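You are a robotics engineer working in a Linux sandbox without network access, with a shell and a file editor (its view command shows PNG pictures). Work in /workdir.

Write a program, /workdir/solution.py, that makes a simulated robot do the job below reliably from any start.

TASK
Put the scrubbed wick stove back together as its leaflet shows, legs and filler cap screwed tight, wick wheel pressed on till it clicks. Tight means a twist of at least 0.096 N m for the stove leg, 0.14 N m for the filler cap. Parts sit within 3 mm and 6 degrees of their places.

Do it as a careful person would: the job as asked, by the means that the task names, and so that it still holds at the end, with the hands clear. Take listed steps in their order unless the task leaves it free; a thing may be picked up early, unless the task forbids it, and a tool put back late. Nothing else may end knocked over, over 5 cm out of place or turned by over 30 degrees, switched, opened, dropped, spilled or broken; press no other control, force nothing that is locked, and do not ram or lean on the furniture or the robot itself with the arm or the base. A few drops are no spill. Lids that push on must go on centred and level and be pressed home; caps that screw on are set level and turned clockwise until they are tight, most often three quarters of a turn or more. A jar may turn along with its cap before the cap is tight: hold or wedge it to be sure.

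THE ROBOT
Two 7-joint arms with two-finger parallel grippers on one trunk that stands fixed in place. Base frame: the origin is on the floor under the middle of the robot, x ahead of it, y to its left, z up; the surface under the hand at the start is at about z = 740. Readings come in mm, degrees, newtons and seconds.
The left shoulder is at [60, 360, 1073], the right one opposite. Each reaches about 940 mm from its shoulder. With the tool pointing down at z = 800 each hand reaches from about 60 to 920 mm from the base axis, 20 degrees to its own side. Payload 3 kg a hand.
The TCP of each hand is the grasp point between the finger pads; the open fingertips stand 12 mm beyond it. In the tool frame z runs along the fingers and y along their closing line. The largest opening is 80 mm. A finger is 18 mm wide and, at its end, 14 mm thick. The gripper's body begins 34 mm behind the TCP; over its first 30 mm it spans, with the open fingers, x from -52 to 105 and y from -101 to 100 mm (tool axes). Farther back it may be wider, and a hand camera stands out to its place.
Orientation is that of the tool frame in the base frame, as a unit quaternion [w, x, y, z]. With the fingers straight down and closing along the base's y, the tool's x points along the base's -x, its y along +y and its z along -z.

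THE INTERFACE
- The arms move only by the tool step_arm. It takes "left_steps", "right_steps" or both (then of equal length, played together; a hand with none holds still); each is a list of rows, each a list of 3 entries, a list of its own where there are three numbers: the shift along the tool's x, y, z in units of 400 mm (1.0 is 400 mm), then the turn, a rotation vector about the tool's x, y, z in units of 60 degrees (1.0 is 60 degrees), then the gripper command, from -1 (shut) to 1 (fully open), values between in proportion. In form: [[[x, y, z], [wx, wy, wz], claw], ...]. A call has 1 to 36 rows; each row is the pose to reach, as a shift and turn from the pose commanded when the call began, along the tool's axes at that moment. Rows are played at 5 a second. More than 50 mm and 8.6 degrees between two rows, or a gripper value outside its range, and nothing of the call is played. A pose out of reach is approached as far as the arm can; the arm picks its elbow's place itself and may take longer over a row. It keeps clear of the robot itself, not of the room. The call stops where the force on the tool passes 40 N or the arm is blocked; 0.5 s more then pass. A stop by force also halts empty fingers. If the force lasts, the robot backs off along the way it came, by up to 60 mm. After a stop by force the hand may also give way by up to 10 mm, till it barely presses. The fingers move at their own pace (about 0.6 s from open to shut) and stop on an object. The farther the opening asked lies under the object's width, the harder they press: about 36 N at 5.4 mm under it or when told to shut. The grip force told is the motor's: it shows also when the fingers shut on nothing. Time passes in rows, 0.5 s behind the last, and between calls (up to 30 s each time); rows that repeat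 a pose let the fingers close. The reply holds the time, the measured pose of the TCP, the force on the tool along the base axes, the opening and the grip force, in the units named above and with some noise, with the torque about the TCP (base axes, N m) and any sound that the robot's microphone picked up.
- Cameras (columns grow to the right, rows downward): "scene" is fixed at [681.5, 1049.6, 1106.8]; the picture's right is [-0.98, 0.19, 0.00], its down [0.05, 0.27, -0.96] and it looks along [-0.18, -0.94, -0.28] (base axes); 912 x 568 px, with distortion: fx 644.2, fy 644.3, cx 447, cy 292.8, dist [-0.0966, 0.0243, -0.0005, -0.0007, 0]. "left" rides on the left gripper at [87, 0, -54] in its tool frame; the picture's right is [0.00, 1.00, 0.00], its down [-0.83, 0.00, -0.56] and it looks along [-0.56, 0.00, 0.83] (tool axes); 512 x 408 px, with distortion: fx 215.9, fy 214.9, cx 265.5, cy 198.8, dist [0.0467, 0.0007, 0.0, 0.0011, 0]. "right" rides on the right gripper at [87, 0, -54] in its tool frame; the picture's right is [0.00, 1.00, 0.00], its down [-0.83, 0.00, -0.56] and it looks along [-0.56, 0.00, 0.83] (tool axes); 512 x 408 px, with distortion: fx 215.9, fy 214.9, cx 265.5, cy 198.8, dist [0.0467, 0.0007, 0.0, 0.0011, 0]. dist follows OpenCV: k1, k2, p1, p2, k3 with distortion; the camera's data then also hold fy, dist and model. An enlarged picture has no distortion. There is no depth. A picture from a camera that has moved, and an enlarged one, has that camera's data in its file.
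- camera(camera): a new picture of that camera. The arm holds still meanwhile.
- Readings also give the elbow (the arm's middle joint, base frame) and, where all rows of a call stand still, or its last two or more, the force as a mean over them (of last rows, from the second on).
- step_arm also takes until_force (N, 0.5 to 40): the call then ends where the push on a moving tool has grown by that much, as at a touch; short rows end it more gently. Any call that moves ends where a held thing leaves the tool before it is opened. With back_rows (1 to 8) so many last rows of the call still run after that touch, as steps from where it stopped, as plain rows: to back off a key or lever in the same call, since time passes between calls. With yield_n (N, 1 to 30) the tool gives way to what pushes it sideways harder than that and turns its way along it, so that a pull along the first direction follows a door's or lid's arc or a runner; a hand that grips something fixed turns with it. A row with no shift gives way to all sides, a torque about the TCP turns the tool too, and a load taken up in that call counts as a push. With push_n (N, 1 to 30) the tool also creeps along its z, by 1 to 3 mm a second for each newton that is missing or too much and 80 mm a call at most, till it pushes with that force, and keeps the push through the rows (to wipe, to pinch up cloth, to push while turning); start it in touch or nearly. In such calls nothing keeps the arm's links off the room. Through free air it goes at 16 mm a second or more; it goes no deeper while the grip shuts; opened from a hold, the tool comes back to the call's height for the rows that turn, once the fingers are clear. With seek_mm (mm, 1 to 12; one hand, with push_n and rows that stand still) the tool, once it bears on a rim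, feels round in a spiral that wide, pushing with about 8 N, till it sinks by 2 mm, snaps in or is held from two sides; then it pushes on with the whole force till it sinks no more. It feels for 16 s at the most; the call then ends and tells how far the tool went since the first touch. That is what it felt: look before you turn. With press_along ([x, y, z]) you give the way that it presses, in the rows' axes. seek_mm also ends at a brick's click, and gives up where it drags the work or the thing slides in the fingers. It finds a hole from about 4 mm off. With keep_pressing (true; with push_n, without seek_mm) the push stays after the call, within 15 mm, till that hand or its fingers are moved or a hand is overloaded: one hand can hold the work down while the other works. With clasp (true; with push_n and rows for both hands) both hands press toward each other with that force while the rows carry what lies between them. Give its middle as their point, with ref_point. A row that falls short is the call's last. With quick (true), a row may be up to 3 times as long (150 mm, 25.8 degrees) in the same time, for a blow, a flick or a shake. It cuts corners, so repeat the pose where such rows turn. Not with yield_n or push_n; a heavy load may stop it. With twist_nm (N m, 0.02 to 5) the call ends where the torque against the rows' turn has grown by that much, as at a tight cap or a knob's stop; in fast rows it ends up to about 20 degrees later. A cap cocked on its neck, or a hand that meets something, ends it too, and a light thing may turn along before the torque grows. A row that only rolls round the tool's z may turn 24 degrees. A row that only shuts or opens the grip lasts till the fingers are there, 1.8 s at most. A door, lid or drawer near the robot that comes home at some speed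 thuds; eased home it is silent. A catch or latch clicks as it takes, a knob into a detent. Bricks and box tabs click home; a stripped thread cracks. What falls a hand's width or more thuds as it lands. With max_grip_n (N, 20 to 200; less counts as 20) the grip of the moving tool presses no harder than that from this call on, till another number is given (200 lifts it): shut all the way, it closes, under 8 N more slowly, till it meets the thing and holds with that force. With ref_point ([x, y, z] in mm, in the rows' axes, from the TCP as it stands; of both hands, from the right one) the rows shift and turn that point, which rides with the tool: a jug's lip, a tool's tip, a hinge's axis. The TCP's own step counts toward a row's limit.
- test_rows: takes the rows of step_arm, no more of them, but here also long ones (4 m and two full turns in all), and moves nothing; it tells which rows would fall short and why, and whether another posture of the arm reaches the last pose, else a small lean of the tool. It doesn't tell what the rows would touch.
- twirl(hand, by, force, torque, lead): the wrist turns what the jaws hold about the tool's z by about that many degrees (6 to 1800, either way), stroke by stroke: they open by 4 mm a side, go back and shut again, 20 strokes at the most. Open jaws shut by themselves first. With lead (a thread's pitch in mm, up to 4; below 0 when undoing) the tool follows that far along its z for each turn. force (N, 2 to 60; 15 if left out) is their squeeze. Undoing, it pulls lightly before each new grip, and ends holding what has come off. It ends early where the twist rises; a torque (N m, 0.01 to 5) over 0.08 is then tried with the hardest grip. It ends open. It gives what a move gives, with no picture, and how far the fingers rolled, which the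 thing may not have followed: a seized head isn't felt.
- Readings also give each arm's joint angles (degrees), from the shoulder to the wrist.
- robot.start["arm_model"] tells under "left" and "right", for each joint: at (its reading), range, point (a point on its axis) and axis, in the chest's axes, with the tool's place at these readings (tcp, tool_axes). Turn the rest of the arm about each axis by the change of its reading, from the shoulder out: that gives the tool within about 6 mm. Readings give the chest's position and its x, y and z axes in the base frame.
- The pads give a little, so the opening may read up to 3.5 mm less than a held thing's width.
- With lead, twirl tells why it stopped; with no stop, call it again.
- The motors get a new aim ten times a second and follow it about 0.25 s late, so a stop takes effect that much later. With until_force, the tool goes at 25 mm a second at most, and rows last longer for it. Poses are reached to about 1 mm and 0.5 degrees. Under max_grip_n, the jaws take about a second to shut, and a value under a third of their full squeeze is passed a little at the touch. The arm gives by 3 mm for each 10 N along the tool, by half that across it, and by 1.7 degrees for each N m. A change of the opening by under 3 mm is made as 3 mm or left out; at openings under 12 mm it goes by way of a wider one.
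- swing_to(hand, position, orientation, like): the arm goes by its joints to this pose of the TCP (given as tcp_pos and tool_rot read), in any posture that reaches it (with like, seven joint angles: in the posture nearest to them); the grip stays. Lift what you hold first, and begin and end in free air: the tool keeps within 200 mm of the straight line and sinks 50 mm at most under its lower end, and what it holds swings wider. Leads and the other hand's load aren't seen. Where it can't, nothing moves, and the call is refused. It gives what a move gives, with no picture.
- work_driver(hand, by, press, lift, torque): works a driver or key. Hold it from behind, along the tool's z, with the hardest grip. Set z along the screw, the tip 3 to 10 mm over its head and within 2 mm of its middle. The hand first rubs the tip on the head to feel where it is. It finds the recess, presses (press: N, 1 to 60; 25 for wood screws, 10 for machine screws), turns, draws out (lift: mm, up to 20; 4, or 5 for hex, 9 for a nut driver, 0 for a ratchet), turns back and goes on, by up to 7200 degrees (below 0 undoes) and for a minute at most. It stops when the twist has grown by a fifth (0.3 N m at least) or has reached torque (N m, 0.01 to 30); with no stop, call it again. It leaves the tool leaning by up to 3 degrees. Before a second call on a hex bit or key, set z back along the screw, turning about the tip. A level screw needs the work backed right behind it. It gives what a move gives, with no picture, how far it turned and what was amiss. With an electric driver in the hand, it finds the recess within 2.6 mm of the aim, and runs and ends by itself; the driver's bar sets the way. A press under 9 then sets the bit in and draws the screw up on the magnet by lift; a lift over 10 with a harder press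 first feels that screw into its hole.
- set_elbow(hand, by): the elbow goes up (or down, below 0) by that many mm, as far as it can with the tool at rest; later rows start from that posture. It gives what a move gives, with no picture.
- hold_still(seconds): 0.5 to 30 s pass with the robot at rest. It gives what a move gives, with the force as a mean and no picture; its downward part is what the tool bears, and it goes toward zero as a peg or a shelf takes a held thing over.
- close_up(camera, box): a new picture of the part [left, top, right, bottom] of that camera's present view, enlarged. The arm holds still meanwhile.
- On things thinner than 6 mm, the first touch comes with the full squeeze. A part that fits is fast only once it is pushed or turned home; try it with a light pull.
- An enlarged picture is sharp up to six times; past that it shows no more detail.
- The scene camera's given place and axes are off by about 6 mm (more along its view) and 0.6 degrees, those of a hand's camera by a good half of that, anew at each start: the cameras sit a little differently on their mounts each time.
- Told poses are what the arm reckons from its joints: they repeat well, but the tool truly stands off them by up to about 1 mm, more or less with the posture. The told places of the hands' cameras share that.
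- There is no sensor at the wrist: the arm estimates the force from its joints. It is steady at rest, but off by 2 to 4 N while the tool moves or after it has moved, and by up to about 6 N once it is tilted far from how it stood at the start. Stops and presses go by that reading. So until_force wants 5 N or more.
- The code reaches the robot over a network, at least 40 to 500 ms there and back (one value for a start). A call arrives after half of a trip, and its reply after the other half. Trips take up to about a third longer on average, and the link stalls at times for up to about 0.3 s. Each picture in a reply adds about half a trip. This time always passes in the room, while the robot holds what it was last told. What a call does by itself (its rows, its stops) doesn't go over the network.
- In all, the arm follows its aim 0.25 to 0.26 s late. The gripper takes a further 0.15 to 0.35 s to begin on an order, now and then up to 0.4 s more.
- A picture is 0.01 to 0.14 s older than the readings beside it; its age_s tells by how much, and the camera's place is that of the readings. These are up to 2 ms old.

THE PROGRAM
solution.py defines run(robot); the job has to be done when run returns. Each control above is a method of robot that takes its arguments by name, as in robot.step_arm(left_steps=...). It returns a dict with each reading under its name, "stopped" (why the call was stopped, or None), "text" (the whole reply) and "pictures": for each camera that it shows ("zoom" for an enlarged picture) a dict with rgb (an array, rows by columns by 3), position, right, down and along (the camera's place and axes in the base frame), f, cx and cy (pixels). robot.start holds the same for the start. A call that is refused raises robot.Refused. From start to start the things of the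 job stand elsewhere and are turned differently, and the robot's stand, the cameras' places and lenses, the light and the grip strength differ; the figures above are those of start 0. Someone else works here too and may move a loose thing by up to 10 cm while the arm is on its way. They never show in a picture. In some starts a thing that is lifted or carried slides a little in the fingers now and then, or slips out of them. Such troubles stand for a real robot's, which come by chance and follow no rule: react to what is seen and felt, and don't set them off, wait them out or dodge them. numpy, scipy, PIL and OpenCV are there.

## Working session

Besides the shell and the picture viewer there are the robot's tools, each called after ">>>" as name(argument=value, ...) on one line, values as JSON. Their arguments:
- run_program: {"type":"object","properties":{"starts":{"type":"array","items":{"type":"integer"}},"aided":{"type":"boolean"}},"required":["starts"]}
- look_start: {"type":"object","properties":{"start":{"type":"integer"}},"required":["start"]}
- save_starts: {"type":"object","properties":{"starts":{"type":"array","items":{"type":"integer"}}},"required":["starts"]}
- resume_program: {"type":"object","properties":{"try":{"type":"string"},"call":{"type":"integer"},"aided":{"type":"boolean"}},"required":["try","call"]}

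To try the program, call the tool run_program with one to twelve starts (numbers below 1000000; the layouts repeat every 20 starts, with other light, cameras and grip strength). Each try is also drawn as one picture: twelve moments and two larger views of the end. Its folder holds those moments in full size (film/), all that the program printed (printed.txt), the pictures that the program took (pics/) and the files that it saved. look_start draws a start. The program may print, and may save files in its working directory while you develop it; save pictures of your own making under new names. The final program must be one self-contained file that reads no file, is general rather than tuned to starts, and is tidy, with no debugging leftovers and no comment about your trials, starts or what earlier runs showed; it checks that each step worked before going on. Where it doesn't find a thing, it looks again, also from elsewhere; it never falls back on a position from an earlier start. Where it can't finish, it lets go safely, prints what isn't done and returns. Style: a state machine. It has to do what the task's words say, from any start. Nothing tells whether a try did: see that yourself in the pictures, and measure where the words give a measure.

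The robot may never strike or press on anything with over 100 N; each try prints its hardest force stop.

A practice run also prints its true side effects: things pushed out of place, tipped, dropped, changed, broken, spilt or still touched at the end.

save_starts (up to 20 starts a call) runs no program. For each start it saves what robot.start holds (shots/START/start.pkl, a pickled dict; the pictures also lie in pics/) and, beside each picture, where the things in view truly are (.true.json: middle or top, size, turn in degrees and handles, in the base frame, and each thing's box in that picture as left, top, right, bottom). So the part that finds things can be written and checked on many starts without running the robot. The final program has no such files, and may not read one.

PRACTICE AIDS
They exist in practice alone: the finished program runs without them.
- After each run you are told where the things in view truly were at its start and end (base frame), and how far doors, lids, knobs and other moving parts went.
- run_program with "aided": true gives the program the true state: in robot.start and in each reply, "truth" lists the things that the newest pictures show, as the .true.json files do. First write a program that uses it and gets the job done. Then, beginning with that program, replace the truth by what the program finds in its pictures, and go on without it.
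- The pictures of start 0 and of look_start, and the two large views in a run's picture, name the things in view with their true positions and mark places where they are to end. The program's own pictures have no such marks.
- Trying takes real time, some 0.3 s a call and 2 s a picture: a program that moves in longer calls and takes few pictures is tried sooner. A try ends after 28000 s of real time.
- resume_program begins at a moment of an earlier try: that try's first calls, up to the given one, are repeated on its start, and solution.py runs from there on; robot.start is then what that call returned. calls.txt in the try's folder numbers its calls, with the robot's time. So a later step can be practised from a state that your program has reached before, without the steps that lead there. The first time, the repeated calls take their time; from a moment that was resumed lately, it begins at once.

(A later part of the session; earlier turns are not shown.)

```bash
cd /workdir && cat src/35_kinematics.py src/40_arm.py
```

```text
# ----------------------------------------------------------------------------------- kinematics


class Chain:
    """The joints of one arm, to foresee its posture at a pose of the tool."""

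    EASY = np.array([0, 10, 0, 110, 0, 65, -45.0])              # elbow up, wrist in the middle of its range
    STIFFNESS = np.array([0.1, 0.1, 1, 0.1, 0.6, 0.1, 0.05])    # how dear each joint's way from there is

    def __init__(self, start, side):
        model = start["arm_model"][side]
        chest = pose(start["chest position"])
        chest[:3, :3] = np.transpose(start["chest axes"])
        self.zero, self.range = np.array(model["at"]), np.array(model["range"])
        self.range[3, 0] = 36       # the arm is all but stretched there
        self.points = apply(chest, model["point"])
        self.axes = np.array([unit(axis) for axis in model["axis"]]) @ chest[:3, :3].T
        tool = pose(model["tcp"])
        tool[:3, :3] = Rotation.from_matrix(np.transpose(model["tool_axes"])).as_matrix()
        self.tool = chest @ tool

    def forward(self, joints):
        """For rows of joint angles: the tool's poses, and a point on and the direction of each axis."""
        T = np.tile(np.eye(4), (len(joints), 1, 1))
        points, axes = [], []
        for point, axis, angle in zip(self.points, self.axes, (joints - self.zero).T):
            points.append(T[:, :3, :3] @ point + T[:, :3, 3])
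            axes.append(T[:, :3, :3] @ axis)
            step = np.tile(np.eye(4), (len(joints), 1, 1))
            step[:, :3, :3] = Rotation.from_rotvec(np.outer(angle, axis), degrees=True).as_matrix()
            step[:, :3, 3] = point - step[:, :3, :3] @ point
            T = T @ step
        return T @ self.tool, np.stack(points, 1), np.stack(axes, 1)

    def solve(self, goals):
        """The easiest joint angles for each goal, and how far (mm or degrees) they fall short of it."""
        goals = np.asarray(goals)
        joints = np.tile(self.EASY, (len(goals), 1))
        reach = goals[:, :2, 3] - self.points[0, :2]
        bearing = np.degrees(np.arctan2(reach[:, 1], reach[:, 0]))
        joints[:, 0] = bearing * np.sign(self.axes[0, 2])
        joints[:, 6] += wrap((yaw_of(goals) - bearing) * np.sign(self.axes[6, 2]) - self.EASY[6])
        for pull in [0.3] * 12 + [0] * 4:
            tools, points, axes = self.forward(joints)
            turn = Rotation.from_matrix(goals[:, :3, :3] @ tools[:, :3, :3].transpose(0, 2, 1)).as_rotvec(degrees=True)
            miss = np.hstack([(goals[:, :3, 3] - tools[:, :3, 3]) / 5, turn])
            J = np.concatenate([np.radians(np.cross(axes, tools[:, None, :3, 3] - points)) / 5, axes], 2)
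            H = J @ J.transpose(0, 2, 1) + 0.002 * np.eye(7)
            g = J @ miss[..., None] + 0.002 * pull * (self.STIFFNESS * (self.EASY - joints))[..., None]
            step = np.linalg.solve(H, g)[..., 0]
            step /= np.maximum(abs(step).max(1, keepdims=True) / 25, 1)
            joints = np.clip(joints + step, self.range[:, 0] + 6, self.range[:, 1] - 6)
        return joints, abs(miss * (5, 5, 5, 1, 1, 1)).max(1)


# ------------------------------------------------------------------------------------------ arm


class Trouble(Exception):
    """A step did not go as it should."""


class Arm:
    """One arm with its gripper and its camera."""

    def __init__(self, robot, side):
        self.robot, self.side = robot, side
        self.sign = 1 if side == "left" else -1
        self.chain = Chain(robot.start, side)
        self.lens = robot.start["pictures"][side]
        along = unit([-0.5616, 0, 0.8274])
        self.told_mount = pose((87, 0, -54))
        self.told_mount[:3, :3] = np.column_stack([EY, np.cross(along, EY), along])
        self.mount, self.white = self.told_mount, np.ones(3, np.float32)
        self.calibrated = False
        self.claw = 1.0
        self.clicked = False
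        self.read(robot.start)

    def read(self, reply):
        w, x, y, z = reply[self.side + "_tool_rot"]
        self.tool = pose(reply[self.side + "_tcp_pos"], Rotation.from_quat([x, y, z, w]).as_rotvec(degrees=True))
        self.opening = reply[self.side + "_gripper_width"]
        self.joints = np.array(reply[self.side + "_joint angles"])
        self.force = np.array(reply[self.side + "_contact_force"])
        self.clicked |= bool(re.search("heard:.*(snap|click)", reply["text"]))
        return reply

    def rows(self, poses):
        steps = [inverse(self.tool) @ T for T in poses]
        return {self.side + "_steps": [[(s[:3, 3] / 400).tolist(), (turn_of(s) / 60).tolist(), self.claw]
                                       for s in steps]}

    def play(self, poses, **options):
        """Runs through poses, one row each; returns whether a touch that was asked for ended it."""
        for first in range(0, len(poses), 36):
            stopped = self.read(self.robot.step_arm(**self.rows(poses[first:first + 36]), **options))["stopped"]
            if stopped and "force" in stopped and "until_force" in options:
                return True
            if stopped:
                raise Trouble(stopped)
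        return False

    def unwound(self, T, last_joint):
        """The yaw of a pose, counted on past a half turn as the last joint is."""
        near = heading(T[:3, 3] - self.chain.points[0]) + last_joint * np.sign(self.chain.axes[6, 2])
        return near + wrap(yaw_of(T) - near)

    def route(self, goals, pace=40.0, start=None):
        """Rows through the goals; the hand yaws the way round that its last joint allows."""
        start = self.tool if start is None else start
        joints = self.joints if start is self.tool else self.chain.solve([start])[0][0]
        keys = [np.hstack([start[:3, 3], swing(-EZ, start[:3, 2]), self.unwound(start, joints[6])])]
        for T, joints in zip(goals, self.chain.solve(goals)[0]):
            yaw = keys[-1][6] + wrap(yaw_of(T) - keys[-1][6])
            if abs(yaw - keys[-1][6]) > 10:
                yaw = self.unwound(T, joints[6])
            keys.append(np.hstack([T[:3, 3], swing(-EZ, T[:3, 2]), yaw]))
        rows = []
        for a, b in zip(keys, keys[1:]):
            count = int(max(np.linalg.norm((b - a)[:3]) / pace, np.linalg.norm((b - a)[3:]) / 7)) + 1
            rows += [pose(k[:3], k[3:6]) @ hand_pose((0, 0, 0), k[6]) for k in np.linspace(a, b, count + 1)[1:]]
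        return rows

    def can_follow(self, goals):
        rows = self.route(goals)
        stride = len(rows) // 35 + 1
        return "fall short" not in self.robot.test_rows(**self.rows(rows[::-stride][::-1]))["text"]

    def contorts(self, rows):
        """Whether the arm could follow the rows only by swinging its elbow far out."""
        joints, short = self.chain.solve(rows)
        return short.max() > 25 or abs(np.diff(joints, axis=0)).max() > 60

    def drawn_in(self, goal):
        """The goal, shifted level toward the shoulder as far as it takes to reach it."""
        inward = unit((self.chain.points[0] - goal[:3, 3]) * (1, 1, 0))
        goals = [pose(inward * shift) @ goal for shift in range(0, 300, 20)]
        return goals[np.argmax(self.chain.solve(goals)[1] < 1)]

    def go(self, *goals, pace=40.0):
        self.play(self.route(goals, pace) + [goals[-1]])
        miss = inverse(goals[-1]) @ self.tool
        if np.linalg.norm(miss[:3, 3]) > 8 or np.linalg.norm(turn_of(miss)) > 4:
            raise Trouble(f"the {self.side} arm fell short")

    def feel(self, goal, force, pace=5.0):
        """Goes slowly to the goal; returns whether something pushed back with that force first."""
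        return self.play(self.route([goal], pace) + [goal], until_force=force)

    def creep(self, goal):
        """Goes slowly to a goal with nothing in the way."""
        if self.feel(goal, 12, 5.0 if lean_of(goal) < 35 else 2.5):
            raise Trouble(f"the {self.side} hand met something")

    def seek(self, reach, force):
        """Presses straight down and feels round for a way in."""
        self.read(self.robot.step_arm(**self.rows([self.tool] * 3), push_n=force, seek_mm=reach,
                                      press_along=(-self.tool[2, :3]).tolist()))

    def lift_elbow(self):
        """Raises the elbow, which swings out little by little as the arm follows rows."""
        postures = np.vstack([self.joints, self.chain.solve([self.tool])[0]])
        now, easy = self.chain.forward(postures)[1][:, 3]
        if np.linalg.norm(easy - now) > 40 and easy[2] > now[2]:
            self.read(self.robot.set_elbow(hand=self.side, by=float(easy[2] - now[2] + 5)))

    def unwind(self):
        """Goes by the joints into the easiest posture; the tool needs free air for it."""
        easy = self.chain.solve([self.tool])[0][0]
        if abs(easy - self.joints).max() > 25:
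            x, y, z, w = Rotation.from_matrix(self.tool[:3, :3]).as_quat()
            self.read(self.robot.swing_to(hand=self.side, position=self.tool[:3, 3].tolist(),
                                          orientation=[w, x, y, z], like=easy.tolist()))

    def twirl(self, angle, torque, pitch):
        """Turns what the jaws hold along a thread; returns how far, and whether the twist rose to the torque."""
        reply = self.robot.twirl(hand=self.side, by=angle, force=15, torque=torque, lead=pitch * np.sign(angle))
        self.read(reply)
        self.aim_jaws(self.opening)
        return abs(float(re.search(r"rolled: (\S+)", reply["text"])[1])), "torque asked" in (reply["stopped"] or "")

    def aim_jaws(self, opening):
        """Sets the opening that the next rows ask for."""
        self.claw = float(np.clip(opening / 40 - 1, -1, 1))

    def set_jaws(self, opening):
        self.aim_jaws(opening)
        self.play([self.tool] * 4)

    def aimed(self, point, distance, yaw, pitch):
        """The tool pose that puts the point in the middle of the picture."""
        T = hand_pose((0, 0, 0), yaw, pitch)
        return placed(T, point - apply(T @ self.mount, EZ * distance))

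    def shoot(self, box):
        height, width = self.lens["rgb"].shape[:2]
        box = np.clip(np.round(box), 0, (width, height, width, height)).astype(int).tolist()
        picture = self.robot.close_up(camera=self.side, box=box)["pictures"]["zoom"]
        axes = np.column_stack([picture["right"], picture["down"], picture["along"]])
        tool = self.tool.copy()
        tool[:3, :3] = Rotation.from_matrix(axes @ self.told_mount[:3, :3].T).as_matrix()
        return View(picture, tool, self.mount, self.opening, self.white)

    def overview(self):
        """The widest picture that the fingers stay out of."""
        f, cx, cy = self.lens["f"], self.lens["cx"], self.lens["cy"]
        return self.shoot((cx - 0.78 * f, cy - 0.92 * f, cx + 0.78 * f, cy + 0.32 * f))

    def look(self, points, margin):
        """An enlarged picture that holds the points and margin mm around them."""
        q = apply(inverse(self.tool @ self.mount), np.atleast_2d(points))
        flat = q[:, :2] / np.maximum(q[:, 2:], 10)
        flat *= 1 + self.lens["dist"][0] * (flat ** 2).sum(1, keepdims=True)
        pixels = self.lens["f"] * flat + (self.lens["cx"], self.lens["cy"])
        border = margin * self.lens["f"] / np.maximum(q[:, 2:], 10)
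        size = np.array(self.lens["rgb"].shape[1::-1])
        low, high = np.clip((pixels - border).min(0), 0, size), np.clip((pixels + border).max(0), 0, size)
        half = size * max(((high - low) / size).max(), 1 / 6) / 2
        middle = np.clip((low + high) / 2, half, size - half)
        return self.shoot(np.concatenate([middle - half, middle + half]))
```

```bash
cd /workdir && cat src/60_job.py
```

```text
# -------------------------------------------------------------------------------- state machine


class State(Enum):
    CALIBRATE = auto()
    SURVEY = auto()
    CHOOSE = auto()
    LOCATE = auto()
    PLAN = auto()
    PICK = auto()
    CARRY = auto()
    SEAT = auto()
    FASTEN = auto()
    RELEASE = auto()
    VERIFY = auto()
    RECOVER = auto()
    FINISH = auto()
    DONE = auto()


FIRST_LOOKS = [(540, 30), (460, -120), (460, 200), (640, 0)]                    # in the base frame
CALIBRATION_VIEWS = [(0, 30, 310), (-70, 5, 280), (-110, 0, 200), (0, -15, 290), (60, 0, 200), (50, 15, 270)]
SURVEY_STATIONS = [(-80, 70), (-60, 240), (-80, 410), (-50, 530), (60, 380), (60, 190), (60, 10)]  # from the tank
SURVEY_SHIFTS = [(0, 0), (-35, -70), (45, -40), (-20, 30)]
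PARKING_HEIGHT = 1280
FLOOR = 170             # above the mat, where the hand clears even a part that it doesn't know of
SEEN = 0.5              # the share of its edges that must show for a part to be where it is thought
GIVE = 0.3              # mm by which the arm gives along the tool for each newton
MOST_TROUBLES = 12      # mishaps and detours for one part


class Assembly:
    """The state machine: each state is a method that returns the next one."""

    def __init__(self, robot):
        self.robot = robot
        self.arms = [Arm(robot, "left"), Arm(robot, "right")]
        self.todo = [replace(step, spots=list(step.spots)) for step in LEAFLET]
        self.tank = self.bench = self.site = self.thing = self.move = None
        self.blocked = None         # the part that another is being moved away from
        self.phantoms = []          # doubtful finds that came to nothing
        self.views = []
        self.holding = False
        self.felt_home = False      # whether the part has clicked, or run down its whole thread
        self.surveys = self.troubles = self.attempts = 0

    def run(self, state=State.CALIBRATE):
        while state is not State.DONE:
            try:
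                state = getattr(self, state.name.lower())()
            except (Trouble, self.robot.Refused, ValueError) as trouble:     # the last: too little to compute with
                print(f"{state.name.lower()}: {trouble}")
                self.troubles += 1
                state = State.RECOVER if self.troubles < MOST_TROUBLES + 3 else State.FINISH

    @property
    def step(self):
        return self.todo[0]

    @property
    def clicked(self):
        """Whether the wheel, the one part that snaps on, has been heard to."""
        return any(arm.clicked for arm in self.arms)

    # ----- moving about

    def park(self, arm):
        middle = 0 if self.tank is None else self.tank[1, 3]
        goal = hand_pose((450, middle + arm.sign * 420, PARKING_HEIGHT))
        if np.linalg.norm(goal - arm.tool) > 10:
            self.travel(arm, goal)
            arm.unwind()

    def use(self, arm):
        """Makes an arm the working one; the other gets out of its way."""
        self.park(self.arms[arm is self.arms[0]])
        self.arm = arm

    def way(self, arm, start, goal, load=np.zeros((0, 3))):
        """The poses from over start to over goal; a load, which might slip, is carried low.

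        Where that spares the arm a contortion, an empty hand stays low too, or the hand straightens midway.
        """
        if not self.site:
            return [raised(T, max(TABLE_HEIGHT + 320 - T[2, 3], 0)) for T in (start, goal)]
        level, thing = self.bench.level, self.site.thing
        low = level + self.bench.unknown_height() + CLEARANCE
        over = apply(thing.pose, thing.shape.hull)[:, 2].max() + CLEARANCE if thing else low
        pace, floors = (28.0, [low]) if len(load) else (38.0, [level + FLOOR, max(low, over)])
        direct = [start] + arm.route([goal], pace, start)
        midway = direct[len(direct) // 2]
        straightened = [start] + arm.route([hand_pose(midway[:3, 3], yaw_of(midway)), goal], pace, start)
        ways = []
        for rows, floor in product((direct, straightened), floors):
            ways.append([raised(T, lift) for T, lift in zip(rows, self.site.lifts(arm, rows, load, floor))])
            if not arm.contorts(ways[-1]):
                return ways[-1]
        return ways[0]

    def travel(self, arm, goal, load=np.zeros((0, 3))):
        """Up, across, and slowly down."""
        way = self.way(arm, arm.tool, goal, load)
        arm.go(*way, pace=30.0 if len(load) else 40.0)
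        arm.lift_elbow()
        if way[-1][2, 3] > goal[2, 3] + 0.5:
            arm.creep(goal)

    def inspect(self, margin):
        """Two close views of the thing from different sides."""
        views, hull = [], apply(self.thing.pose, self.thing.shape.hull)
        for goal in self.site.viewpoints(self.arm, self.bench.level + FLOOR + 15):
            self.travel(self.arm, goal)
            views.append(self.arm.look(hull, margin))
        return views

    def places(self, step):
        """The places of a step that are still free."""
        return [self.bench.tank.pose @ pose((*spot, step.height), EZ * step.yaw) for spot in step.spots]

    def nearest_place(self, T):
        return min(enumerate(self.places(self.step)), key=lambda entry: np.linalg.norm((entry[1] - T)[:2, 3]))

    def cut_off(self, thing):
        """Whether the stove will have grown into the way of both arms by the time that a part is due."""
        earlier = list(takewhile(lambda step: step.kind is not thing.kind, self.todo))
        kinds = [step.kind for step in earlier]
        future = [other for other in self.bench.things if other.seated or other.kind not in kinds]
        future += [Thing(step.kind, T) for step in earlier for T in self.places(step)]
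        picks = Site(self.bench.holding(future), thing).picks(self.arms, UPRIGHT_PITCHES, anyhow=False)
        return not picks or picks[0][0] > AWKWARD + 1

    # ----- states

    def calibrate(self):
        """Finds the tank, and by it how each camera sits on its hand."""
        for arm in self.arms:
            self.use(arm)
            if arm.calibrated:
                continue
            centre = self.first_look() if self.tank is None else apply(self.tank, EZ * TANK_TOP)
            views, poses = [], []
            for yaw, pitch, distance in CALIBRATION_VIEWS:
                goals = [arm.aimed(centre, distance, k * yaw * arm.sign, k * pitch) for k in (1, 0.8, 0.6, 0.4, 0)]
                arm.go(next((goal for goal, short in zip(goals, arm.chain.solve(goals)[1])
                             if short < 1 and arm.can_follow([goal])), goals[-1]))
                views.append(arm.look(centre + EZ * 10, 105))
                starts = poses[-1:] or [pose(centre - EZ * TANK_TOP, EZ * turn) for turn in range(0, 60, 8)]
                T, _ = max((slide(views[-1], TANK.shape, T, 24) for T in starts), key=lambda hit: hit[1])
                poses.append(fit(views[-1:], TANK.shape, T, (5, 5, 6, 0.4, 0.4, 4), 3))
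                centre = apply(poses[-1], EZ * TANK_TOP)
            mount, tank = calibrate_mount(views, poses)
            if support(views, TANK.shape, tank) < 0.8:
                self.tank = None
                raise Trouble("the views of the tank don't agree")
            arm.mount, arm.calibrated, self.tank = mount, True, tank
        return State.SURVEY

    def first_look(self):
        for x, y in FIRST_LOOKS:
            self.travel(self.arm, self.arm.drawn_in(hand_pose((x, y, 1200), 0, 12)))
            centre = rough_tank(self.arm.overview(), TABLE_HEIGHT + MAT_THICKNESS + TANK_TOP)
            if centre is not None:
                return centre
        raise Trouble("the tank is not to be seen")

    def survey(self):
        """Finds every loose thing; where some are missing or in doubt, it adds views from elsewhere."""
        views = []
        for _ in range(2):
            views += self.overviews(SURVEY_SHIFTS[self.surveys % len(SURVEY_SHIFTS)])
            self.surveys += 1
            bench = self.bench = self.bench or Bench(self.tank, views)
            loose = [thing for thing in bench.things if not thing.seated]
            bench.things = [thing for thing in bench.things if thing.seated]
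            bench.track_stove(views, [], 110)
            for kind, count in STOCK.items():
                count -= sum(thing.kind is kind for thing in bench.things)
                spots = bench.spots(np.clip(kind.shape.radius / 6, 2.5, 4.5))
                hints = [thing.pose for thing in loose if thing.kind is kind]
                found = Search(views, kind, bench, bench.things).find(spots, count, hints) if count else []
                bench.things += sorted((thing for thing in found if thing.likeness > 0.35), key=self.doubt)[:count]
            bench.lift_sunken()
            self.site = Site(bench)
            if not bench.unaccounted():
                break
        return State.CHOOSE

    def doubt(self, thing):
        """Ranks a find the lower, the more often one like it has come to nothing."""
        letdowns = [old for old in self.phantoms
                    if old.kind is thing.kind and np.linalg.norm(old.middle - thing.middle) < 20]
        return 0.15 * len(letdowns) - thing.likeness

    def overviews(self, shift):
        views = []
        for arm in sorted(self.arms, key=lambda arm: arm is not self.arm):
            self.use(arm)
            arm.aim_jaws(80)
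            own = []
            for x, y in np.add(SURVEY_STATIONS, shift):
                level = hand_pose((0, 0, 0), 0, 8)
                eye = self.tank[:3, 3] + (x, np.maximum(arm.sign * y, -480), 400)
                self.travel(arm, arm.drawn_in(placed(level, eye - (level @ arm.mount)[:3, 3])))
                own.append(arm.overview())
            arm.white = white_of(own)
            for view in own:
                view.white = arm.white
            views += own
        return views

    def choose(self):
        """Takes the next part; those that lie go first, as a leaning hand needs room on the stove.

        Before the tall legs go on, parts that they would cut off are fetched nearer.
        """
        if not self.todo:
            return State.FINISH
        loose = [thing for thing in self.bench.things if thing.kind is self.step.kind and not thing.seated]
        if self.step.kind is LEG and len(self.step.spots) == len(STUDS):
            later = [thing for thing in self.bench.things if thing.kind in [step.kind for step in self.todo[1:]]]
            loose = [thing for thing in later if thing.tries < 2 and self.cut_off(thing)] or loose
        if not loose:
            raise Trouble(f"no {self.step.kind.name} is to be seen")
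        self.thing = min(loose, key=lambda part: (part.tries, part.likeness < CLEAR, part.tilt < 45, part.middle[1]))
        self.thing.tries += 1
        self.use(self.arms[int(self.thing.middle[1] < self.bench.tank.pose[1, 3] - 30)])
        return State.LOCATE

    def locate(self):
        """Measures where the part is now."""
        thing = self.thing
        self.site = Site(self.bench, thing)
        self.arm.aim_jaws(80)
        self.views = self.inspect(25)
        search = Search(self.views, thing.kind, self.bench, self.bench.others(thing))
        best = search.settle(thing.pose)
        if best.likeness < SURE or best.tilt > 5:
            rivals = search.find(grid_over(thing.middle - 24, thing.middle + 24, 2), 1)
            best = search.polish(max([best] + rivals, key=lambda seen: seen.likeness))
        thing.likeness = best.likeness
        if best.likeness < 0.4:
            raise Trouble(f"the {thing.kind.name} is not where it was")
        thing.pose = best.pose
        thing.pose = self.bench.grounded(self.views, thing)
        return State.PLAN

    def plan(self):
        """Chooses arm, grasp and target: the part's place or, failing that, a rest for a better grasp."""
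        step, thing, site = self.step, self.thing, self.site
        arms = sorted(self.arms, key=lambda arm: arm is not self.arm)
        blocked, self.blocked = self.blocked, None
        if self.troubles >= MOST_TROUBLES:
            return State.FINISH
        if thing.kind is not step.kind:
            rests = site.rests([90 * (thing.tilt > 45)], away_from=blocked) if blocked or self.cut_off(thing) else []
            self.move = self.first_in_reach(site.plans(arms, rests, PITCHES, False))
            return State.PICK if self.move else State.CHOOSE
        fellows = [other for other in self.bench.others(thing) if other.kind is thing.kind and not other.seated]
        spared = sum(other.tilt > 45 for other in fellows) if thing.tilt < 45 else 0
        homes = [raised(T @ spin(yaw), step.proud) for T in self.places(step)[:max(len(step.spots) - spared, 1)]
                 for yaw in range(0, 360, step.kind.period or 10)]
        self.move = self.first_in_reach(site.plans(arms, homes, [0] if step.torque else UPRIGHT_PITCHES, True))
        if not self.move or self.move.cost > AWKWARD:
            if any(other.tries < min(thing.tries, 2) for other in fellows):
                return State.CHOOSE
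            self.move = self.first_in_reach(site.uprighting(arms) + [self.move] * bool(self.move))
        if not self.move and thing.tilt > 45:
            self.move = self.first_in_reach(site.laying(arms, [] if step.torque else homes))
        if not self.move or (lean_of(self.move.grasp) > thing.tilt + 35 and self.troubles < 4):
            if obstacle := (thing.likeness > CLEAR or self.troubles > 3) and site.obstacle(arms):
                self.thing, self.blocked = obstacle, thing
                self.troubles += 1
                return State.LOCATE
        if not self.move:
            raise Trouble(f"no way to take the {thing.kind.name}")
        return State.PICK

    def first_in_reach(self, plans):
        """The cheapest plan whose whole way the arm can follow, with ease if there is such a one."""
        plans, makeshift = sorted(plans, key=lambda plan: plan.cost), None
        for _ in range(14):
            if not plans or (makeshift and plans[0].cost > makeshift.cost + DETOUR):
                break
            plan, arm = plans[0], plans[0].arm
            self.use(arm)
            there = self.way(arm, arm.tool, doorstep(plan.grasp, self.thing.kind, plan.origin))
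            onward = self.way(arm, plan.grasp, plan.release, apply(plan.held, self.thing.shape.hull))
            if arm.can_follow([*there, plan.grasp, *onward, plan.release]):
                if not (arm.contorts(there) or arm.contorts(onward)):
                    return plan
                makeshift = makeshift or plan
            plans = [other for other in plans if not other.resembles(plan)]
        return makeshift

    def pick(self):
        """Has a last look from just above the part, takes it and lifts it."""
        self.use(self.move.arm)
        self.felt_home = False
        arm, thing, move = self.arm, self.thing, self.move
        shape, others = thing.shape, self.bench.others(thing)
        hull = apply(thing.pose, shape.hull)
        arm.aim_jaws(move.opening)
        entry = doorstep(move.grasp, thing.kind, thing.pose)
        self.travel(arm, raised(entry, hull[:, 2].max() + 28 - entry[2, 3]))
        view, seen = arm.look(hull, 8), thing.pose
        if len(view.outline(shape, seen, others)[0]) > 0.3 * len(view.outline(shape, seen)[0]) + 20:
            seen = fit([view], shape, seen, (1.5, 1.5, 0, 0, 0, 0), 2.5, pose(thing.middle), others)
            if support([view], shape, seen, others, 0.8) < SEEN - 0.1:
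                raise Trouble(f"the {thing.kind.name} has moved")
        entry, grasp = seen @ inverse(thing.pose) @ [entry, move.grasp]
        thing.pose = seen
        arm.creep(placed(entry, (*entry[:2, 3], arm.tool[2, 3] - 8)))
        free = arm.force[2]
        arm.creep(entry)
        arm.creep(grasp)
        if arm.force[2] > free + 5:
            arm.go(raised(arm.tool, GIVE * (arm.force[2] - free) + 0.5))
        arm.set_jaws(0)
        if not -4 < arm.opening - move.width < 3:
            raise Trouble(f"the jaws shut to {arm.opening:.1f} mm on the {thing.kind.name}")
        move.held = inverse(arm.tool) @ grasp @ move.held
        move.held[1, 3] = (inverse(grasp) @ seen)[1, 3]
        if self.in_place():
            if self.step.clicks or self.step.torque and thing.tries < 2:
                move.target = seen
                return State.FASTEN
            if self.step.torque:
                self.unscrew()
        if arm.feel(raised(arm.tool, 25), 18):
            raise Trouble(f"the {thing.kind.name} is stuck")
        self.holding, self.attempts = True, 0
        return State.CARRY

    def in_place(self):
        """Whether the part is on or about one of its places."""
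        return np.linalg.norm((self.nearest_place(self.thing.pose)[1] - self.thing.pose)[:3, 3]) < 12

    def unscrew(self):
        """Winds up the wrist, undoes the part by the length of its thread and takes hold of it again."""
        arm, left = self.arm, self.step.turn + 90
        arm.set_jaws(self.move.width + 8)
        arm.go(arm.tool @ spin(arm.joints[6] + 90))
        for _ in range(3):
            if left > 30 and arm.opening > self.move.width + 3:
                left -= arm.twirl(-left, 2 * self.step.torque, self.step.pitch)[0]
        arm.set_jaws(0)

    def load(self):
        return apply(self.move.held, self.thing.shape.surface[::7])

    def hover(self, margin, gap):
        """The tool pose at which the part hangs a gap above all that is within margin of its target."""
        return raised(self.move.release, gap + max(self.site.rise(self.load(), [self.move.release], margin), 0))

    def carry(self):
        """Brings the part over its target."""
        self.travel(self.arm, self.hover(20, 14), self.load())
        if not self.sight(25) and self.move.homeward:
            raise Trouble("the stove is not where it was")
        return State.SEAT

    def sight(self, reach=0):
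        """Measures in one picture how the part sits in the hand and, if it shows, where the stove is."""
        arm, thing, move = self.arm, self.thing, self.move
        shape, tank = thing.shape, self.bench.tank
        around = apply(move.target, circle(0, 0, 10, 45, 8))
        view = arm.look(np.vstack([apply(arm.tool @ move.held, shape.hull), around]), 6)
        held = measure_in_hand(view, thing.kind, move.held, move.grasp)
        if held is None:
            raise Trouble(f"the {thing.kind.name} does not show in the hand")
        move.held, thing.pose = held, view.tool @ held
        before = tank.pose
        shown = move.homeward and self.bench.track_stove([view], [thing], reach)
        if shown:
            move.target = tank.pose @ inverse(before) @ move.target
        if np.linalg.norm(tank.pose - before) > 3:
            self.site = Site(self.bench, thing)
        return shown

    def seat(self):
        """Lowers the part by feel; where it lands on a rim, the hand feels round for the way in."""
        arm, move = self.arm, self.move
        self.attempts += 1
        arm.creep(placed(move.release, (*move.release[:2, 3], self.hover(20, 14)[2, 3])))
        arm.creep(self.hover(6, 4))
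        self.sight()
        arm.creep(self.hover(6, 3))
        fastened = self.move.homeward and (self.step.torque or self.step.clicks)
        arm.feel(raised(move.release, -self.step.proud if fastened else 0), 7, pace=2.5)
        if self.move.homeward and self.height_left() > 2.5:
            arm.seek(4, 8)
            if self.thing.kind.grip.offset:
                self.sight()
        if self.height_left() < 2.5 or not self.move.homeward:
            return State.FASTEN if fastened else State.RELEASE
        if self.attempts >= 3:
            raise Trouble(f"the {self.thing.kind.name} does not go into its place")
        arm.go(raised(arm.tool, self.hover(20, 14)[2, 3] - arm.tool[2, 3]), pace=8)
        return State.CARRY

    def height_left(self):
        return (self.arm.tool @ self.move.held - self.move.target)[2, 3]

    def fasten(self):
        """Presses the part on till it clicks, or screws it on till it is tight."""
        arm, step = self.arm, self.step
        self.holding = False
        if step.torque:
            turn = 0
            for _ in range(4):
                rolled, tight = arm.twirl(1440, step.torque, step.pitch)
                turn += rolled
                if tight:
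                    self.felt_home = turn > 0.8 * step.turn
                    return State.RELEASE
            raise Trouble(f"the {step.kind.name} does not get tight")
        if not self.clicked:
            arm.feel(raised(arm.tool, -32), 30, pace=1.0)
        self.let_go()
        if not self.clicked:
            top = apply(self.nearest_place(self.move.target)[1], EZ * step.kind.shape.height)
            arm.creep(raised(arm.tool, 30))
            arm.aim_jaws(0)
            arm.go(hand_pose(top + EZ * 30, yaw_of(arm.tool)), pace=10)
            arm.feel(raised(arm.tool, -35), 34, pace=1.5)
        if not self.clicked:
            raise Trouble(f"the {step.kind.name} did not click")
        self.felt_home = True
        return State.RELEASE

    def let_go(self):
        """Opens the jaws as far as there is room."""
        openings = self.move.width + np.array([12, 8, 5])
        self.arm.set_jaws(next((opening for opening in openings
                                if self.site.rise(finger_points(opening), [self.arm.tool], 1) < 0), openings[-1]))
        self.holding = False

    def release(self):
        """Lets go of the part and lifts the hand off."""
        arm, thing = self.arm, self.thing
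        thing.pose = self.move.target
        if self.holding:
            self.let_go()
        away = doorstep(arm.tool, thing.kind, thing.pose, BACKING)
        sinking = away is not arm.tool
        if sinking:
            arm.aim_jaws(arm.opening + 30)
            arm.creep(away)
        arm.creep(raised(arm.tool, 30))
        if self.move.homeward:
            return State.VERIFY
        self.troubles += 1
        return State.SURVEY if sinking else State.LOCATE

    def verify(self):
        """Looks whether the part sits in its place; one that is off is taken again."""
        thing, step, others = self.thing, self.step, self.bench.others(self.thing)
        shape, period = thing.shape, thing.kind.period
        thing.pose = self.nearest_place(thing.pose)[1]
        self.views = self.inspect(40)
        self.bench.track_stove(self.views, [thing], 25)
        for view in self.views:
            self.bench.anchor(view, [thing])
        index, place = self.nearest_place(thing.pose)
        options = []
        for lift, lean, trust in ((0, 0, 1), (0, 3, 0.88), (5, 3, 0.88), (10, 3, 0.88)):
            T = fit(self.views, shape, raised(place, lift), (3, 3, 3, lean, lean, 3 * bool(period)), 3, screens=others)
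            options.append((trust * support(self.views, shape, T, others, 0.8), T))
        share, thing.pose = max(options, key=lambda option: option[0])
        if self.felt_home:
            thing.pose = place
        elif share < SEEN:
            raise Trouble(f"the {thing.kind.name} does not show in its place")
        off = apply(inverse(place), thing.middle) - shape.middle
        gap = max(np.linalg.norm(off[:2]), off[2])
        angle = max(thing.tilt, abs(heading((inverse(place) @ thing.pose)[:3, 0])) * bool(period))
        if gap > min(2.2 + 0.3 * thing.tries, 3) or angle > 5:
            print(f"the {thing.kind.name} is {gap:.1f} mm and {angle:.0f} degrees off")
            thing.tries += 1
            self.troubles += 1
            return State.PLAN
        thing.pose = place @ pose(off * (0.5, 0.5, 0))
        thing.seated, self.troubles = True, 0
        self.site = Site(self.bench)
        del step.spots[index]
        if not step.spots:
            del self.todo[0]
        return State.CHOOSE

    def recover(self):
        """Gets the hand clear; a part that it still holds goes back to where it was, or straight down."""
        arm, move = self.arm, self.move
        if self.holding and arm.opening > max(move.width - 4, 0.4 * move.width):
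            if move.target is not move.origin:
                move.target, move.homeward = move.origin, False
                return State.CARRY
            arm.feel(raised(arm.tool, TABLE_HEIGHT - apply(arm.tool, self.load())[:, 2].min()), 7, pace=2.5)
        if self.thing and not self.thing.seated and self.thing.likeness < CLEAR:
            self.phantoms.append(self.thing)
        self.holding = False
        arm.set_jaws(arm.opening + 6)
        if arm.tool[2, 3] < TABLE_HEIGHT + 300:
            arm.feel(raised(arm.tool, 60), 25)
        if self.troubles >= MOST_TROUBLES:
            return State.FINISH
        return State.SURVEY if all(arm.calibrated for arm in self.arms) else State.CALIBRATE

    def finish(self):
        """Tells what is left undone and takes both hands away."""
        for step in self.todo:
            print(f"not done: {len(step.spots)} x {step.kind.name}")
        for arm in sorted(self.arms, key=lambda arm: arm is not self.arm):
            with suppress(Trouble, self.robot.Refused):
                self.park(arm)
        return State.DONE


def run(robot):
    Assembly(robot).run()
```

```bash
cd /workdir && cat dev/debug.py dev/lib.py dev/tp1.py dev/lg.sh dev/build.py; ls runs | tail -30
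```

```text
import pickle, time, base64, traceback, zlib
np.set_printoptions(precision=2, suppress=True, linewidth=200)
SKIP = []; LIMIT = 3; DROPS = {}
ALL = open('all.txt', 'w'); T0 = time.time()
LOG = open('log.txt', 'w'); META = []; SNAPS = []; RESUME = None
KINDS = {k.name: k for k in [TANK, *STOCK]}
def log(*a): print(*a, file=LOG, flush=True)
class Proxy:
    def __init__(s, robot): s.r, s.n, s.start, s.Refused, s.t = robot, 0, robot.start, robot.Refused, 0
    def __getattr__(s, name):
        def call(**k):
            s.n += 1
            try: r = getattr(s.r, name)(**k)
            except s.Refused as e: log(f'    #{s.n} {name} REFUSED {e}'); raise
            s.t = r.get('t', s.t)
            opts = {a: np.round(b, 2).tolist() if not isinstance(b, str) else b for a, b in k.items() if 'steps' not in a}
            if name not in ('test_rows', 'close_up'):
                side = k.get('hand') or ('left' if 'left_steps' in k else 'right')
                print(s.n, name, side, len(k.get(side + '_steps', [])), opts, 't', s.t, 'real %.0f' % (time.time() - T0), *[r[side + x] for x in ('_tcp_pos', '_contact_force', '_moment', '_gripper_width', '_joint angles')], r['stopped'], file=ALL, flush=True)
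            if name == 'test_rows':
                if 'fall short' in r['text']: log(f'    #{s.n} test_rows', r['text'][:150].replace('\n', ' '))
            elif name != 'close_up':
                side = k.get('hand') or ('left' if 'left_steps' in k else 'right')
                extra = ' | '.join(l for l in r['text'].split('\n') if not l.startswith(('left', 'right', 't:', 'chest')))
                if r['stopped'] or extra.strip() or name != 'step_arm' or 'push_n' in k or k.get('until_force', 12) != 12:
                    log(f"    #{s.n} {name} {opts} p{r[side+'_tcp_pos']} F{r[side+'_contact_force']} w{r[side+'_gripper_width']} {extra.replace('the force on the tool changed by as much as was asked','touch').split('; the commanded')[0][:260]}")
            return r
        return call
def snap(A):
    d = dict(arms=[(a.mount, a.white, a.calibrated, a.claw, a.clicked, a.chain.__dict__, {k: (v if k != 'rgb' else v.shape) for k, v in a.lens.items()}) for a in A.arms], arm=A.arms.index(A.arm),
             todo=[(s.kind.name, list(s.spots)) for s in A.todo], simple={k: getattr(A, k) for k in ('tank', 'holding', 'surveys', 'troubles', 'attempts')})
    if A.bench:
        d['things'] = [(t.kind.name, t.pose, t.likeness, t.seated, t.tries) for t in A.bench.things]
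        d['bench'] = (A.bench.level, A.bench.mat); d['thing'] = A.bench.things.index(A.thing) if A.thing in A.bench.things else None
    if A.move: d['move'] = dict(A.move.__dict__, arm=A.arms.index(A.move.arm))
    return pickle.dumps(d)
def restore(robot, blob):
    d = pickle.loads(blob); A = Assembly.__new__(Assembly); A.robot = robot; A.arms = []
    for side, (mount, white, cal, claw, sounds, chain, lens) in zip(('left', 'right'), d['arms']):
        c = Chain.__new__(Chain); c.__dict__.update(chain); keep = Chain.__init__
        Chain.__init__ = lambda s, *a: s.__dict__.update(chain)
        robot.start.setdefault('pictures', {})[side] = dict(lens, rgb=np.zeros(lens['rgb']))
        a = Arm(robot, side); Chain.__init__ = keep
        a.mount, a.white, a.calibrated, a.claw, a.clicked = mount, white, cal, claw, sounds; A.arms.append(a)
    A.arm = A.arms[d['arm']]; A.__dict__.update(d['simple']); A.bench = A.site = A.thing = A.move = A.blocked = None; A.phantoms = []; A.felt_home = False
    A.todo = [replace(next(s for s in LEAFLET if s.kind.name == n), spots=sp) for n, sp in d['todo']]
    if 'things' in d:
        b = A.bench = Bench.__new__(Bench); b.things = [Thing(KINDS[n], *r) for n, *r in d['things']]; b.tank = b.things[0]
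        b.level, b.mat = d['bench']; b.lay_out()
        A.thing = b.things[d['thing']] if d['thing'] is not None else None; A.site = Site(b, A.thing)
    if 'move' in d: A.move = Plan(**dict(d['move'], arm=A.arms[d['move']['arm']]))
    return A
def run(robot):
    P = Proxy(robot); first = State.CALIBRATE
    if RESUME: P.n, first = RESUME[0], State[RESUME[1]]
    A = restore(P, zlib.decompress(base64.b64decode(RESUME[2]))) if RESUME else Assembly(P)
    A.todo = [s for s in A.todo if s.kind.name not in SKIP]
    shoot = Arm.shoot
    def shoot2(s, box):
        v = shoot(s, box); META.append(dict(call=P.n, state=len(SNAPS) - 1, f=v.focal, cx=v.centre[0], cy=v.centre[1], tool=v.tool, mount=v.mount, opening=v.opening, white=v.white, side=s.side)); return v
    Arm.shoot = shoot2
    G = globals(); mih, ts = measure_in_hand, Bench.track_stove
    def mih2(view, kind, held, grasp):
        r = mih(view, kind, held, grasp)
        if r is not None: log(f'    #{P.n} in hand: shift', (r - held)[:3, 3], 'turn', turn_of(r @ inverse(held)), 'support %.2f' % support([view], kind.shape, view.tool @ r))
        return r
    def ts2(s, views, screens, *k):
        b = s.tank.pose; r = ts(s, views, screens, *k)
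        log('    stove', r, (s.tank.pose - b)[:2, 3], 'yaw %.2f' % heading(s.tank.pose[:3, 0]), 'support %.2f' % support(views, Stove(s.tank, s.things), s.tank.pose, screens, 1.0)); return r
    G['measure_in_hand'], Bench.track_stove = mih2, ts2
    rng, go = np.random.default_rng(int(abs(sum(robot.start['left_tcp_pos'])) * 10 + robot.start['pictures']['left']['f'] * 100)), Arm.go
    def go2(s, *goals, pace=40.0):
        if pace == 30.0 and A.move.homeward and DROPS.get(A.thing.kind.name, 0) > 0 and A.troubles == 0 and (A.thing.kind not in (HOLDER, LEG) or rng.random() < DROPS[A.thing.kind.name] / len(A.step.spots)):
            DROPS[A.thing.kind.name] -= 1
            rows = (s.route(goals, pace) + [goals[-1]] * 3)[:36]; k = int(rng.integers(0, len(rows) - 4)); R = s.rows(rows[:k + 3])
            for r in R[s.side + '_steps'][k:]: r[2] = float(np.clip((s.opening + 16) / 40 - 1, -1, 1))
            s.read(P.step_arm(**R)); log(f'    DROP at row {k} of {len(rows) - 3}', s.tool[:3, 3]); s.play([s.tool] * 4); s.set_jaws(0)
            A.holding = False
            raise Trouble('dropped')
        return go(s, *goals, pace=pace)
    Arm.go = go2
    def wrap_state(name):
        f = getattr(A, name)
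        def g():
            SNAPS.append((P.n, name.upper(), snap(A))); t0 = time.time()
            pickle.dump((META, SNAPS), open('meta.pkl', 'wb'))
            log(f'[{len(SNAPS)-1}] #{P.n} t{P.t:.0f} r{time.time()-T0:.0f} {name.upper()}', A.thing.kind.name if A.thing and name not in ('choose', 'survey') else '')
            before = A.thing.pose.copy() if A.thing else None
            if A.troubles > LIMIT and name in ('survey', 'plan'):
                if not DROPS or A.step.kind in (TROUGH, LEG, PLATE) or (A.step.kind is NARROW_SLEEVE and len(A.todo) < 2): return State.FINISH
                log('  !!!! GIVE UP', A.step.kind.name); A.troubles = 0; A.holding = False
                if A.step.kind is NARROW_SLEEVE: A.todo = [x for x in A.todo if x.kind is not SPREADER]
                if len(A.step.spots) > 1: del A.step.spots[0]
                else: del A.todo[0]
                if A.thing in A.bench.things and not A.thing.seated: A.thing.tries += 9
                return State.CHOOSE
            try: r = f()
            except (Trouble, P.Refused) as e:
                log('  !!!!', e)
                if DROPS and 'to be seen' in str(e) or 'no way' in str(e) and DROPS: A.troubles += LIMIT
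                raise
            except Exception: log(traceback.format_exc()); raise
            finally: pickle.dump((META, SNAPS), open('meta.pkl', 'wb'))
            th, m = A.thing, A.move
            if name == 'calibrate': log('    tank', A.tank[:3, 3], heading(A.tank[:3, 0]))
            if name == 'survey': log('   ', '; '.join(f'{t.kind.name[-7:]} {t.middle.round().astype(int).tolist()} {t.tilt:.0f} l{t.likeness:.2f}' for t in A.bench.things if not t.seated and t.kind is not SOCKET), f'{time.time()-t0:.0f}s')
            if name == 'locate': log('    at', th.middle, 'by', th.middle - apply(before, th.shape.middle), f'tilt {th.tilt:.1f} like {th.likeness:.2f} {time.time()-t0:.0f}s')
            if name == 'plan' and m: log(f'    {m.arm.side} cost {m.cost:.1f} yaw {yaw_of(m.grasp):.0f}>{yaw_of(m.release):.0f} lean {lean_of(m.grasp):.0f}>{lean_of(m.release):.0f} home {m.homeward} -> {r.name}')
            if name == 'pick': log('    last look', (th.pose - before)[:3, 3], 'width', A.arm.opening, 'joints', A.arm.joints.round())
            if name in ('seat', 'fasten'): log(f'    left {A.height_left():.1f} side', (A.arm.tool @ m.held - m.target)[:2, 3], 'F', A.arm.force)
            if name == 'verify':
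                O = A.bench.others(th); T = fit(A.views, th.shape, th.pose, (3, 3, 3, 0, 0, 0), 3, screens=O)
                rel = inverse(A.bench.tank.pose) @ T; log('    sits', rel[:3, 3], f'tilt {th.tilt:.1f} support {support(A.views, th.shape, T, O, .8):.2f}', r.name)
            return r
        setattr(A, name, g)
    for s in State:
        if s is not State.DONE: wrap_state(s.name.lower())
    t0 = time.time(); A.run(first); log('END', P.t, round(time.time() - t0))
import glob,pickle,json,sys,time
from PIL import Image
for f in sorted(glob.glob('/workdir/src/*.py')): exec(compile(open(f).read(),f,'exec'))
np.set_printoptions(precision=2,suppress=True,linewidth=170)
def mkview(d): return View(d,d['tool'],d['mount'],d['opening'],d.get('white',np.ones(3,np.float32)))
def load(s):
    D=pickle.load(open(f'/workdir/dev/sv/{s}.pkl','rb'))
    D={k:[mkview(d) for d in x] if isinstance(x,list) else x for k,x in D.items()}
    for side in('left','right'):
        w=white_of(D['survey'+side])
        for v in D['survey'+side]+D['cal'+side]: v.white=w
    return D
def truth(s): return json.load(open(f'/workdir/shots/{s%20}/pics/000_scene.true.json'))['things']
def grid(ims,cols,out='/tmp/m.png',sc=1):
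    ims=[cv2.resize(np.ascontiguousarray(i),None,fx=sc,fy=sc,interpolation=cv2.INTER_AREA if sc<1 else cv2.INTER_CUBIC) for i in ims]
    h=max(i.shape[0] for i in ims); w=max(i.shape[1] for i in ims)
    W=np.zeros((h*((len(ims)+cols-1)//cols),w*min(cols,len(ims)),3),np.uint8)
    for k,i in enumerate(ims):
        if i.ndim==2: i=np.dstack([i]*3)
        W[(k//cols)*h:(k//cols)*h+i.shape[0],(k%cols)*w:(k%cols)*w+i.shape[1]]=i
    Image.fromarray(W).save(out)
def overlay(v,items,im=None):
    im=v.rgb.copy() if im is None else im
    for shape,T in items:
        for u in v.outline(shape,T)[1]: cv2.circle(im,(int(u[0]*8),int(u[1]*8)),5,(255,0,255),-1,cv2.LINE_AA,3)
    return im
import os
class Run:
    def __init__(s,name):
        s.meta,s.snaps=pickle.load(open(f'/workdir/runs/{name}/meta.pkl','rb'))
        s.files=sorted(glob.glob(f'/workdir/runs/{name}/pics/*zoom.png'),key=lambda f:int(os.path.basename(f).split('_')[0]))
        s.files=s.files[-len(s.meta):] if len(s.files)>=len(s.meta) else s.files
    def views(s,state):
        return [mkview(dict(m,rgb=np.array(Image.open(f).convert('RGB')))) for m,f in zip(s.meta,s.files) if m['state']==state]
    def snap(s,i):
        d=pickle.loads(s.snaps[i][2]); K={k.name:k for k in [TANK,*STOCK]}
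        if 'things' in d:
            b=Bench.__new__(Bench); b.things=[Thing(K[n],*r) for n,*r in d['things']]; b.tank=b.things[0]; b.level,b.mat=d['bench']; b.lay_out()
            d['b']=b; d['th']=b.things[d['thing']] if d['thing'] is not None else None
        return d

def search(V,kind,b,known,spots,n,hints=()): return Search(V,kind,b,known).find(spots,n,hints)
def locate(V,b,th):
    S=Search(V,th.kind,b,b.others(th)); best=S.settle(th.pose)
    if best.likeness<SURE or best.tilt>5: best=S.polish(max([best]+S.find(grid_over(th.middle-24,th.middle+24,2),1),key=lambda s:s.likeness))
    return best
# tp1.py run:snap(survey)[:kind] -> search + plan offline ; run:snap(PLAN) -> plan
exec(open('/workdir/dev/tplan.py').read().split("if __name__")[0]); exec(open('/workdir/dev/tsv.py').read().split("if __name__")[0])
def assembly(run,i):
    R=Run(run); d=R.snap(i); A=Assembly(FakeRobot(int(run.split('start')[1]))); A.bench=d['b']; A.tank=d['b'].tank.pose
    A.todo=[replace(next(s for s in LEAFLET if s.kind.name==n),spots=sp) for n,sp in d['todo']]; A.thing=d['th']; A.arm=A.arms[d['arm']]
    for a,x in zip(A.arms,d['arms']): a.can_follow=lambda g:True; a.chain.__dict__.update(x[5])
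    A.use=lambda arm:setattr(A,'arm',arm); return A,R
def show(A):
    for _ in range(5):
        th=A.thing; A.site=Site(A.bench,th); t0=time.time()
        try: st=A.plan()
        except Trouble as e: print('  !!',e,th.middle.round(),round(th.tilt),'%.0fs'%(time.time()-t0)); return
        m=A.move
        if st is not State.PICK: print('  ->',st,A.thing.kind.name,A.thing.middle.round()); continue
        print(f'  {th.kind.name:14s} {th.middle.round()} tilt {th.tilt:3.0f} {m.arm.side[0]} cost {m.cost:4.1f} w{m.width:.0f} yaw {yaw_of(m.grasp):4.0f}>{yaw_of(m.release):4.0f} lean {lean_of(m.grasp):2.0f}>{lean_of(m.release):2.0f} {"HOME" if m.homeward else "REST "+str(m.target[:2,3].round())} {time.time()-t0:.1f}s')
        if m.homeward: return
        th.pose=m.target
if __name__=='__main__':
  for a in sys.argv[1:]:
    run,i,*name=a.split(':'); i=int(i); A,R=assembly(run,i); print(a)
    if R.snaps[i][1]=='SURVEY':
        A,R=assembly(run,i+1); kind=A.step.kind; b=A.bench; b.things=[t for t in b.things if t.seated or t.kind is not kind]
        f=search(survey_views(R,i)[:14],kind,b,b.things,b.spots(np.clip(kind.shape.radius/6,2.5,4.5)),len(A.step.spots))[:len(A.step.spots)]; b.things+=f; A.thing=f[-1]
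    show(A)
#!/bin/bash
# lg.sh run from to
grep -v "^\[.*CHOOSE\|^\[.*RELEASE\|until_force': 18\|^\[.* PLAN" /workdir/runs/$1/log.txt | sed 's/step_arm //; s/until_force/uf/; s/stopped in row/row/; s/ (\(left\|right\) hand)//' | awk -v a=${2:-0} -v b=${3:-999} '/^\[/{n=substr($1,2)+0} n>=a&&n<=b' | cut -c1-${W:-200}
import sys,glob,pickle,base64,zlib
src=''.join(open(f).read() for f in sorted(glob.glob('/workdir/src/*.py')))
if len(sys.argv)>1 and sys.argv[1]=='final': open('/workdir/solution.py','w').write(src); sys.exit()
dbg=open('/workdir/dev/debug.py').read()
import os
if os.environ.get('SKIP'): dbg=dbg.replace('SKIP = []','SKIP = '+repr(os.environ['SKIP'].split(',')))
if os.environ.get('LIMIT'): dbg=dbg.replace('LIMIT = 3','LIMIT = '+os.environ['LIMIT'])
if os.environ.get('DROPS'): dbg=dbg.replace('DROPS = {}','DROPS = {k.name: 2 if k in (HOLDER, LEG) else 1 for k in STOCK}' if os.environ['DROPS']=='all' else 'DROPS = '+os.environ['DROPS'])
if len(sys.argv)>2:
    n,name,blob=pickle.load(open(sys.argv[1]+'/meta.pkl','rb'))[1][int(sys.argv[2])]
    dbg=dbg.replace('RESUME = None',f'RESUME = ({n},{name!r},{base64.b64encode(zlib.compress(blob))!r})'); print('resume at call',n,name)
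open('/workdir/solution.py','w').write(src+dbg)
025_start213
025_start214
025_start216
025_start217
025_start218
026_start211
026_start213
026_start217
026_start300
026_start302
026_start304
026_start306
026_start309
026_start310
026_start312
026_start315
026_start319
027_start4
028_start401
028_start403
028_start405
028_start407
028_start408
028_start411
028_start413
028_start414
028_start416
028_start417
028_start418
028_start419
```

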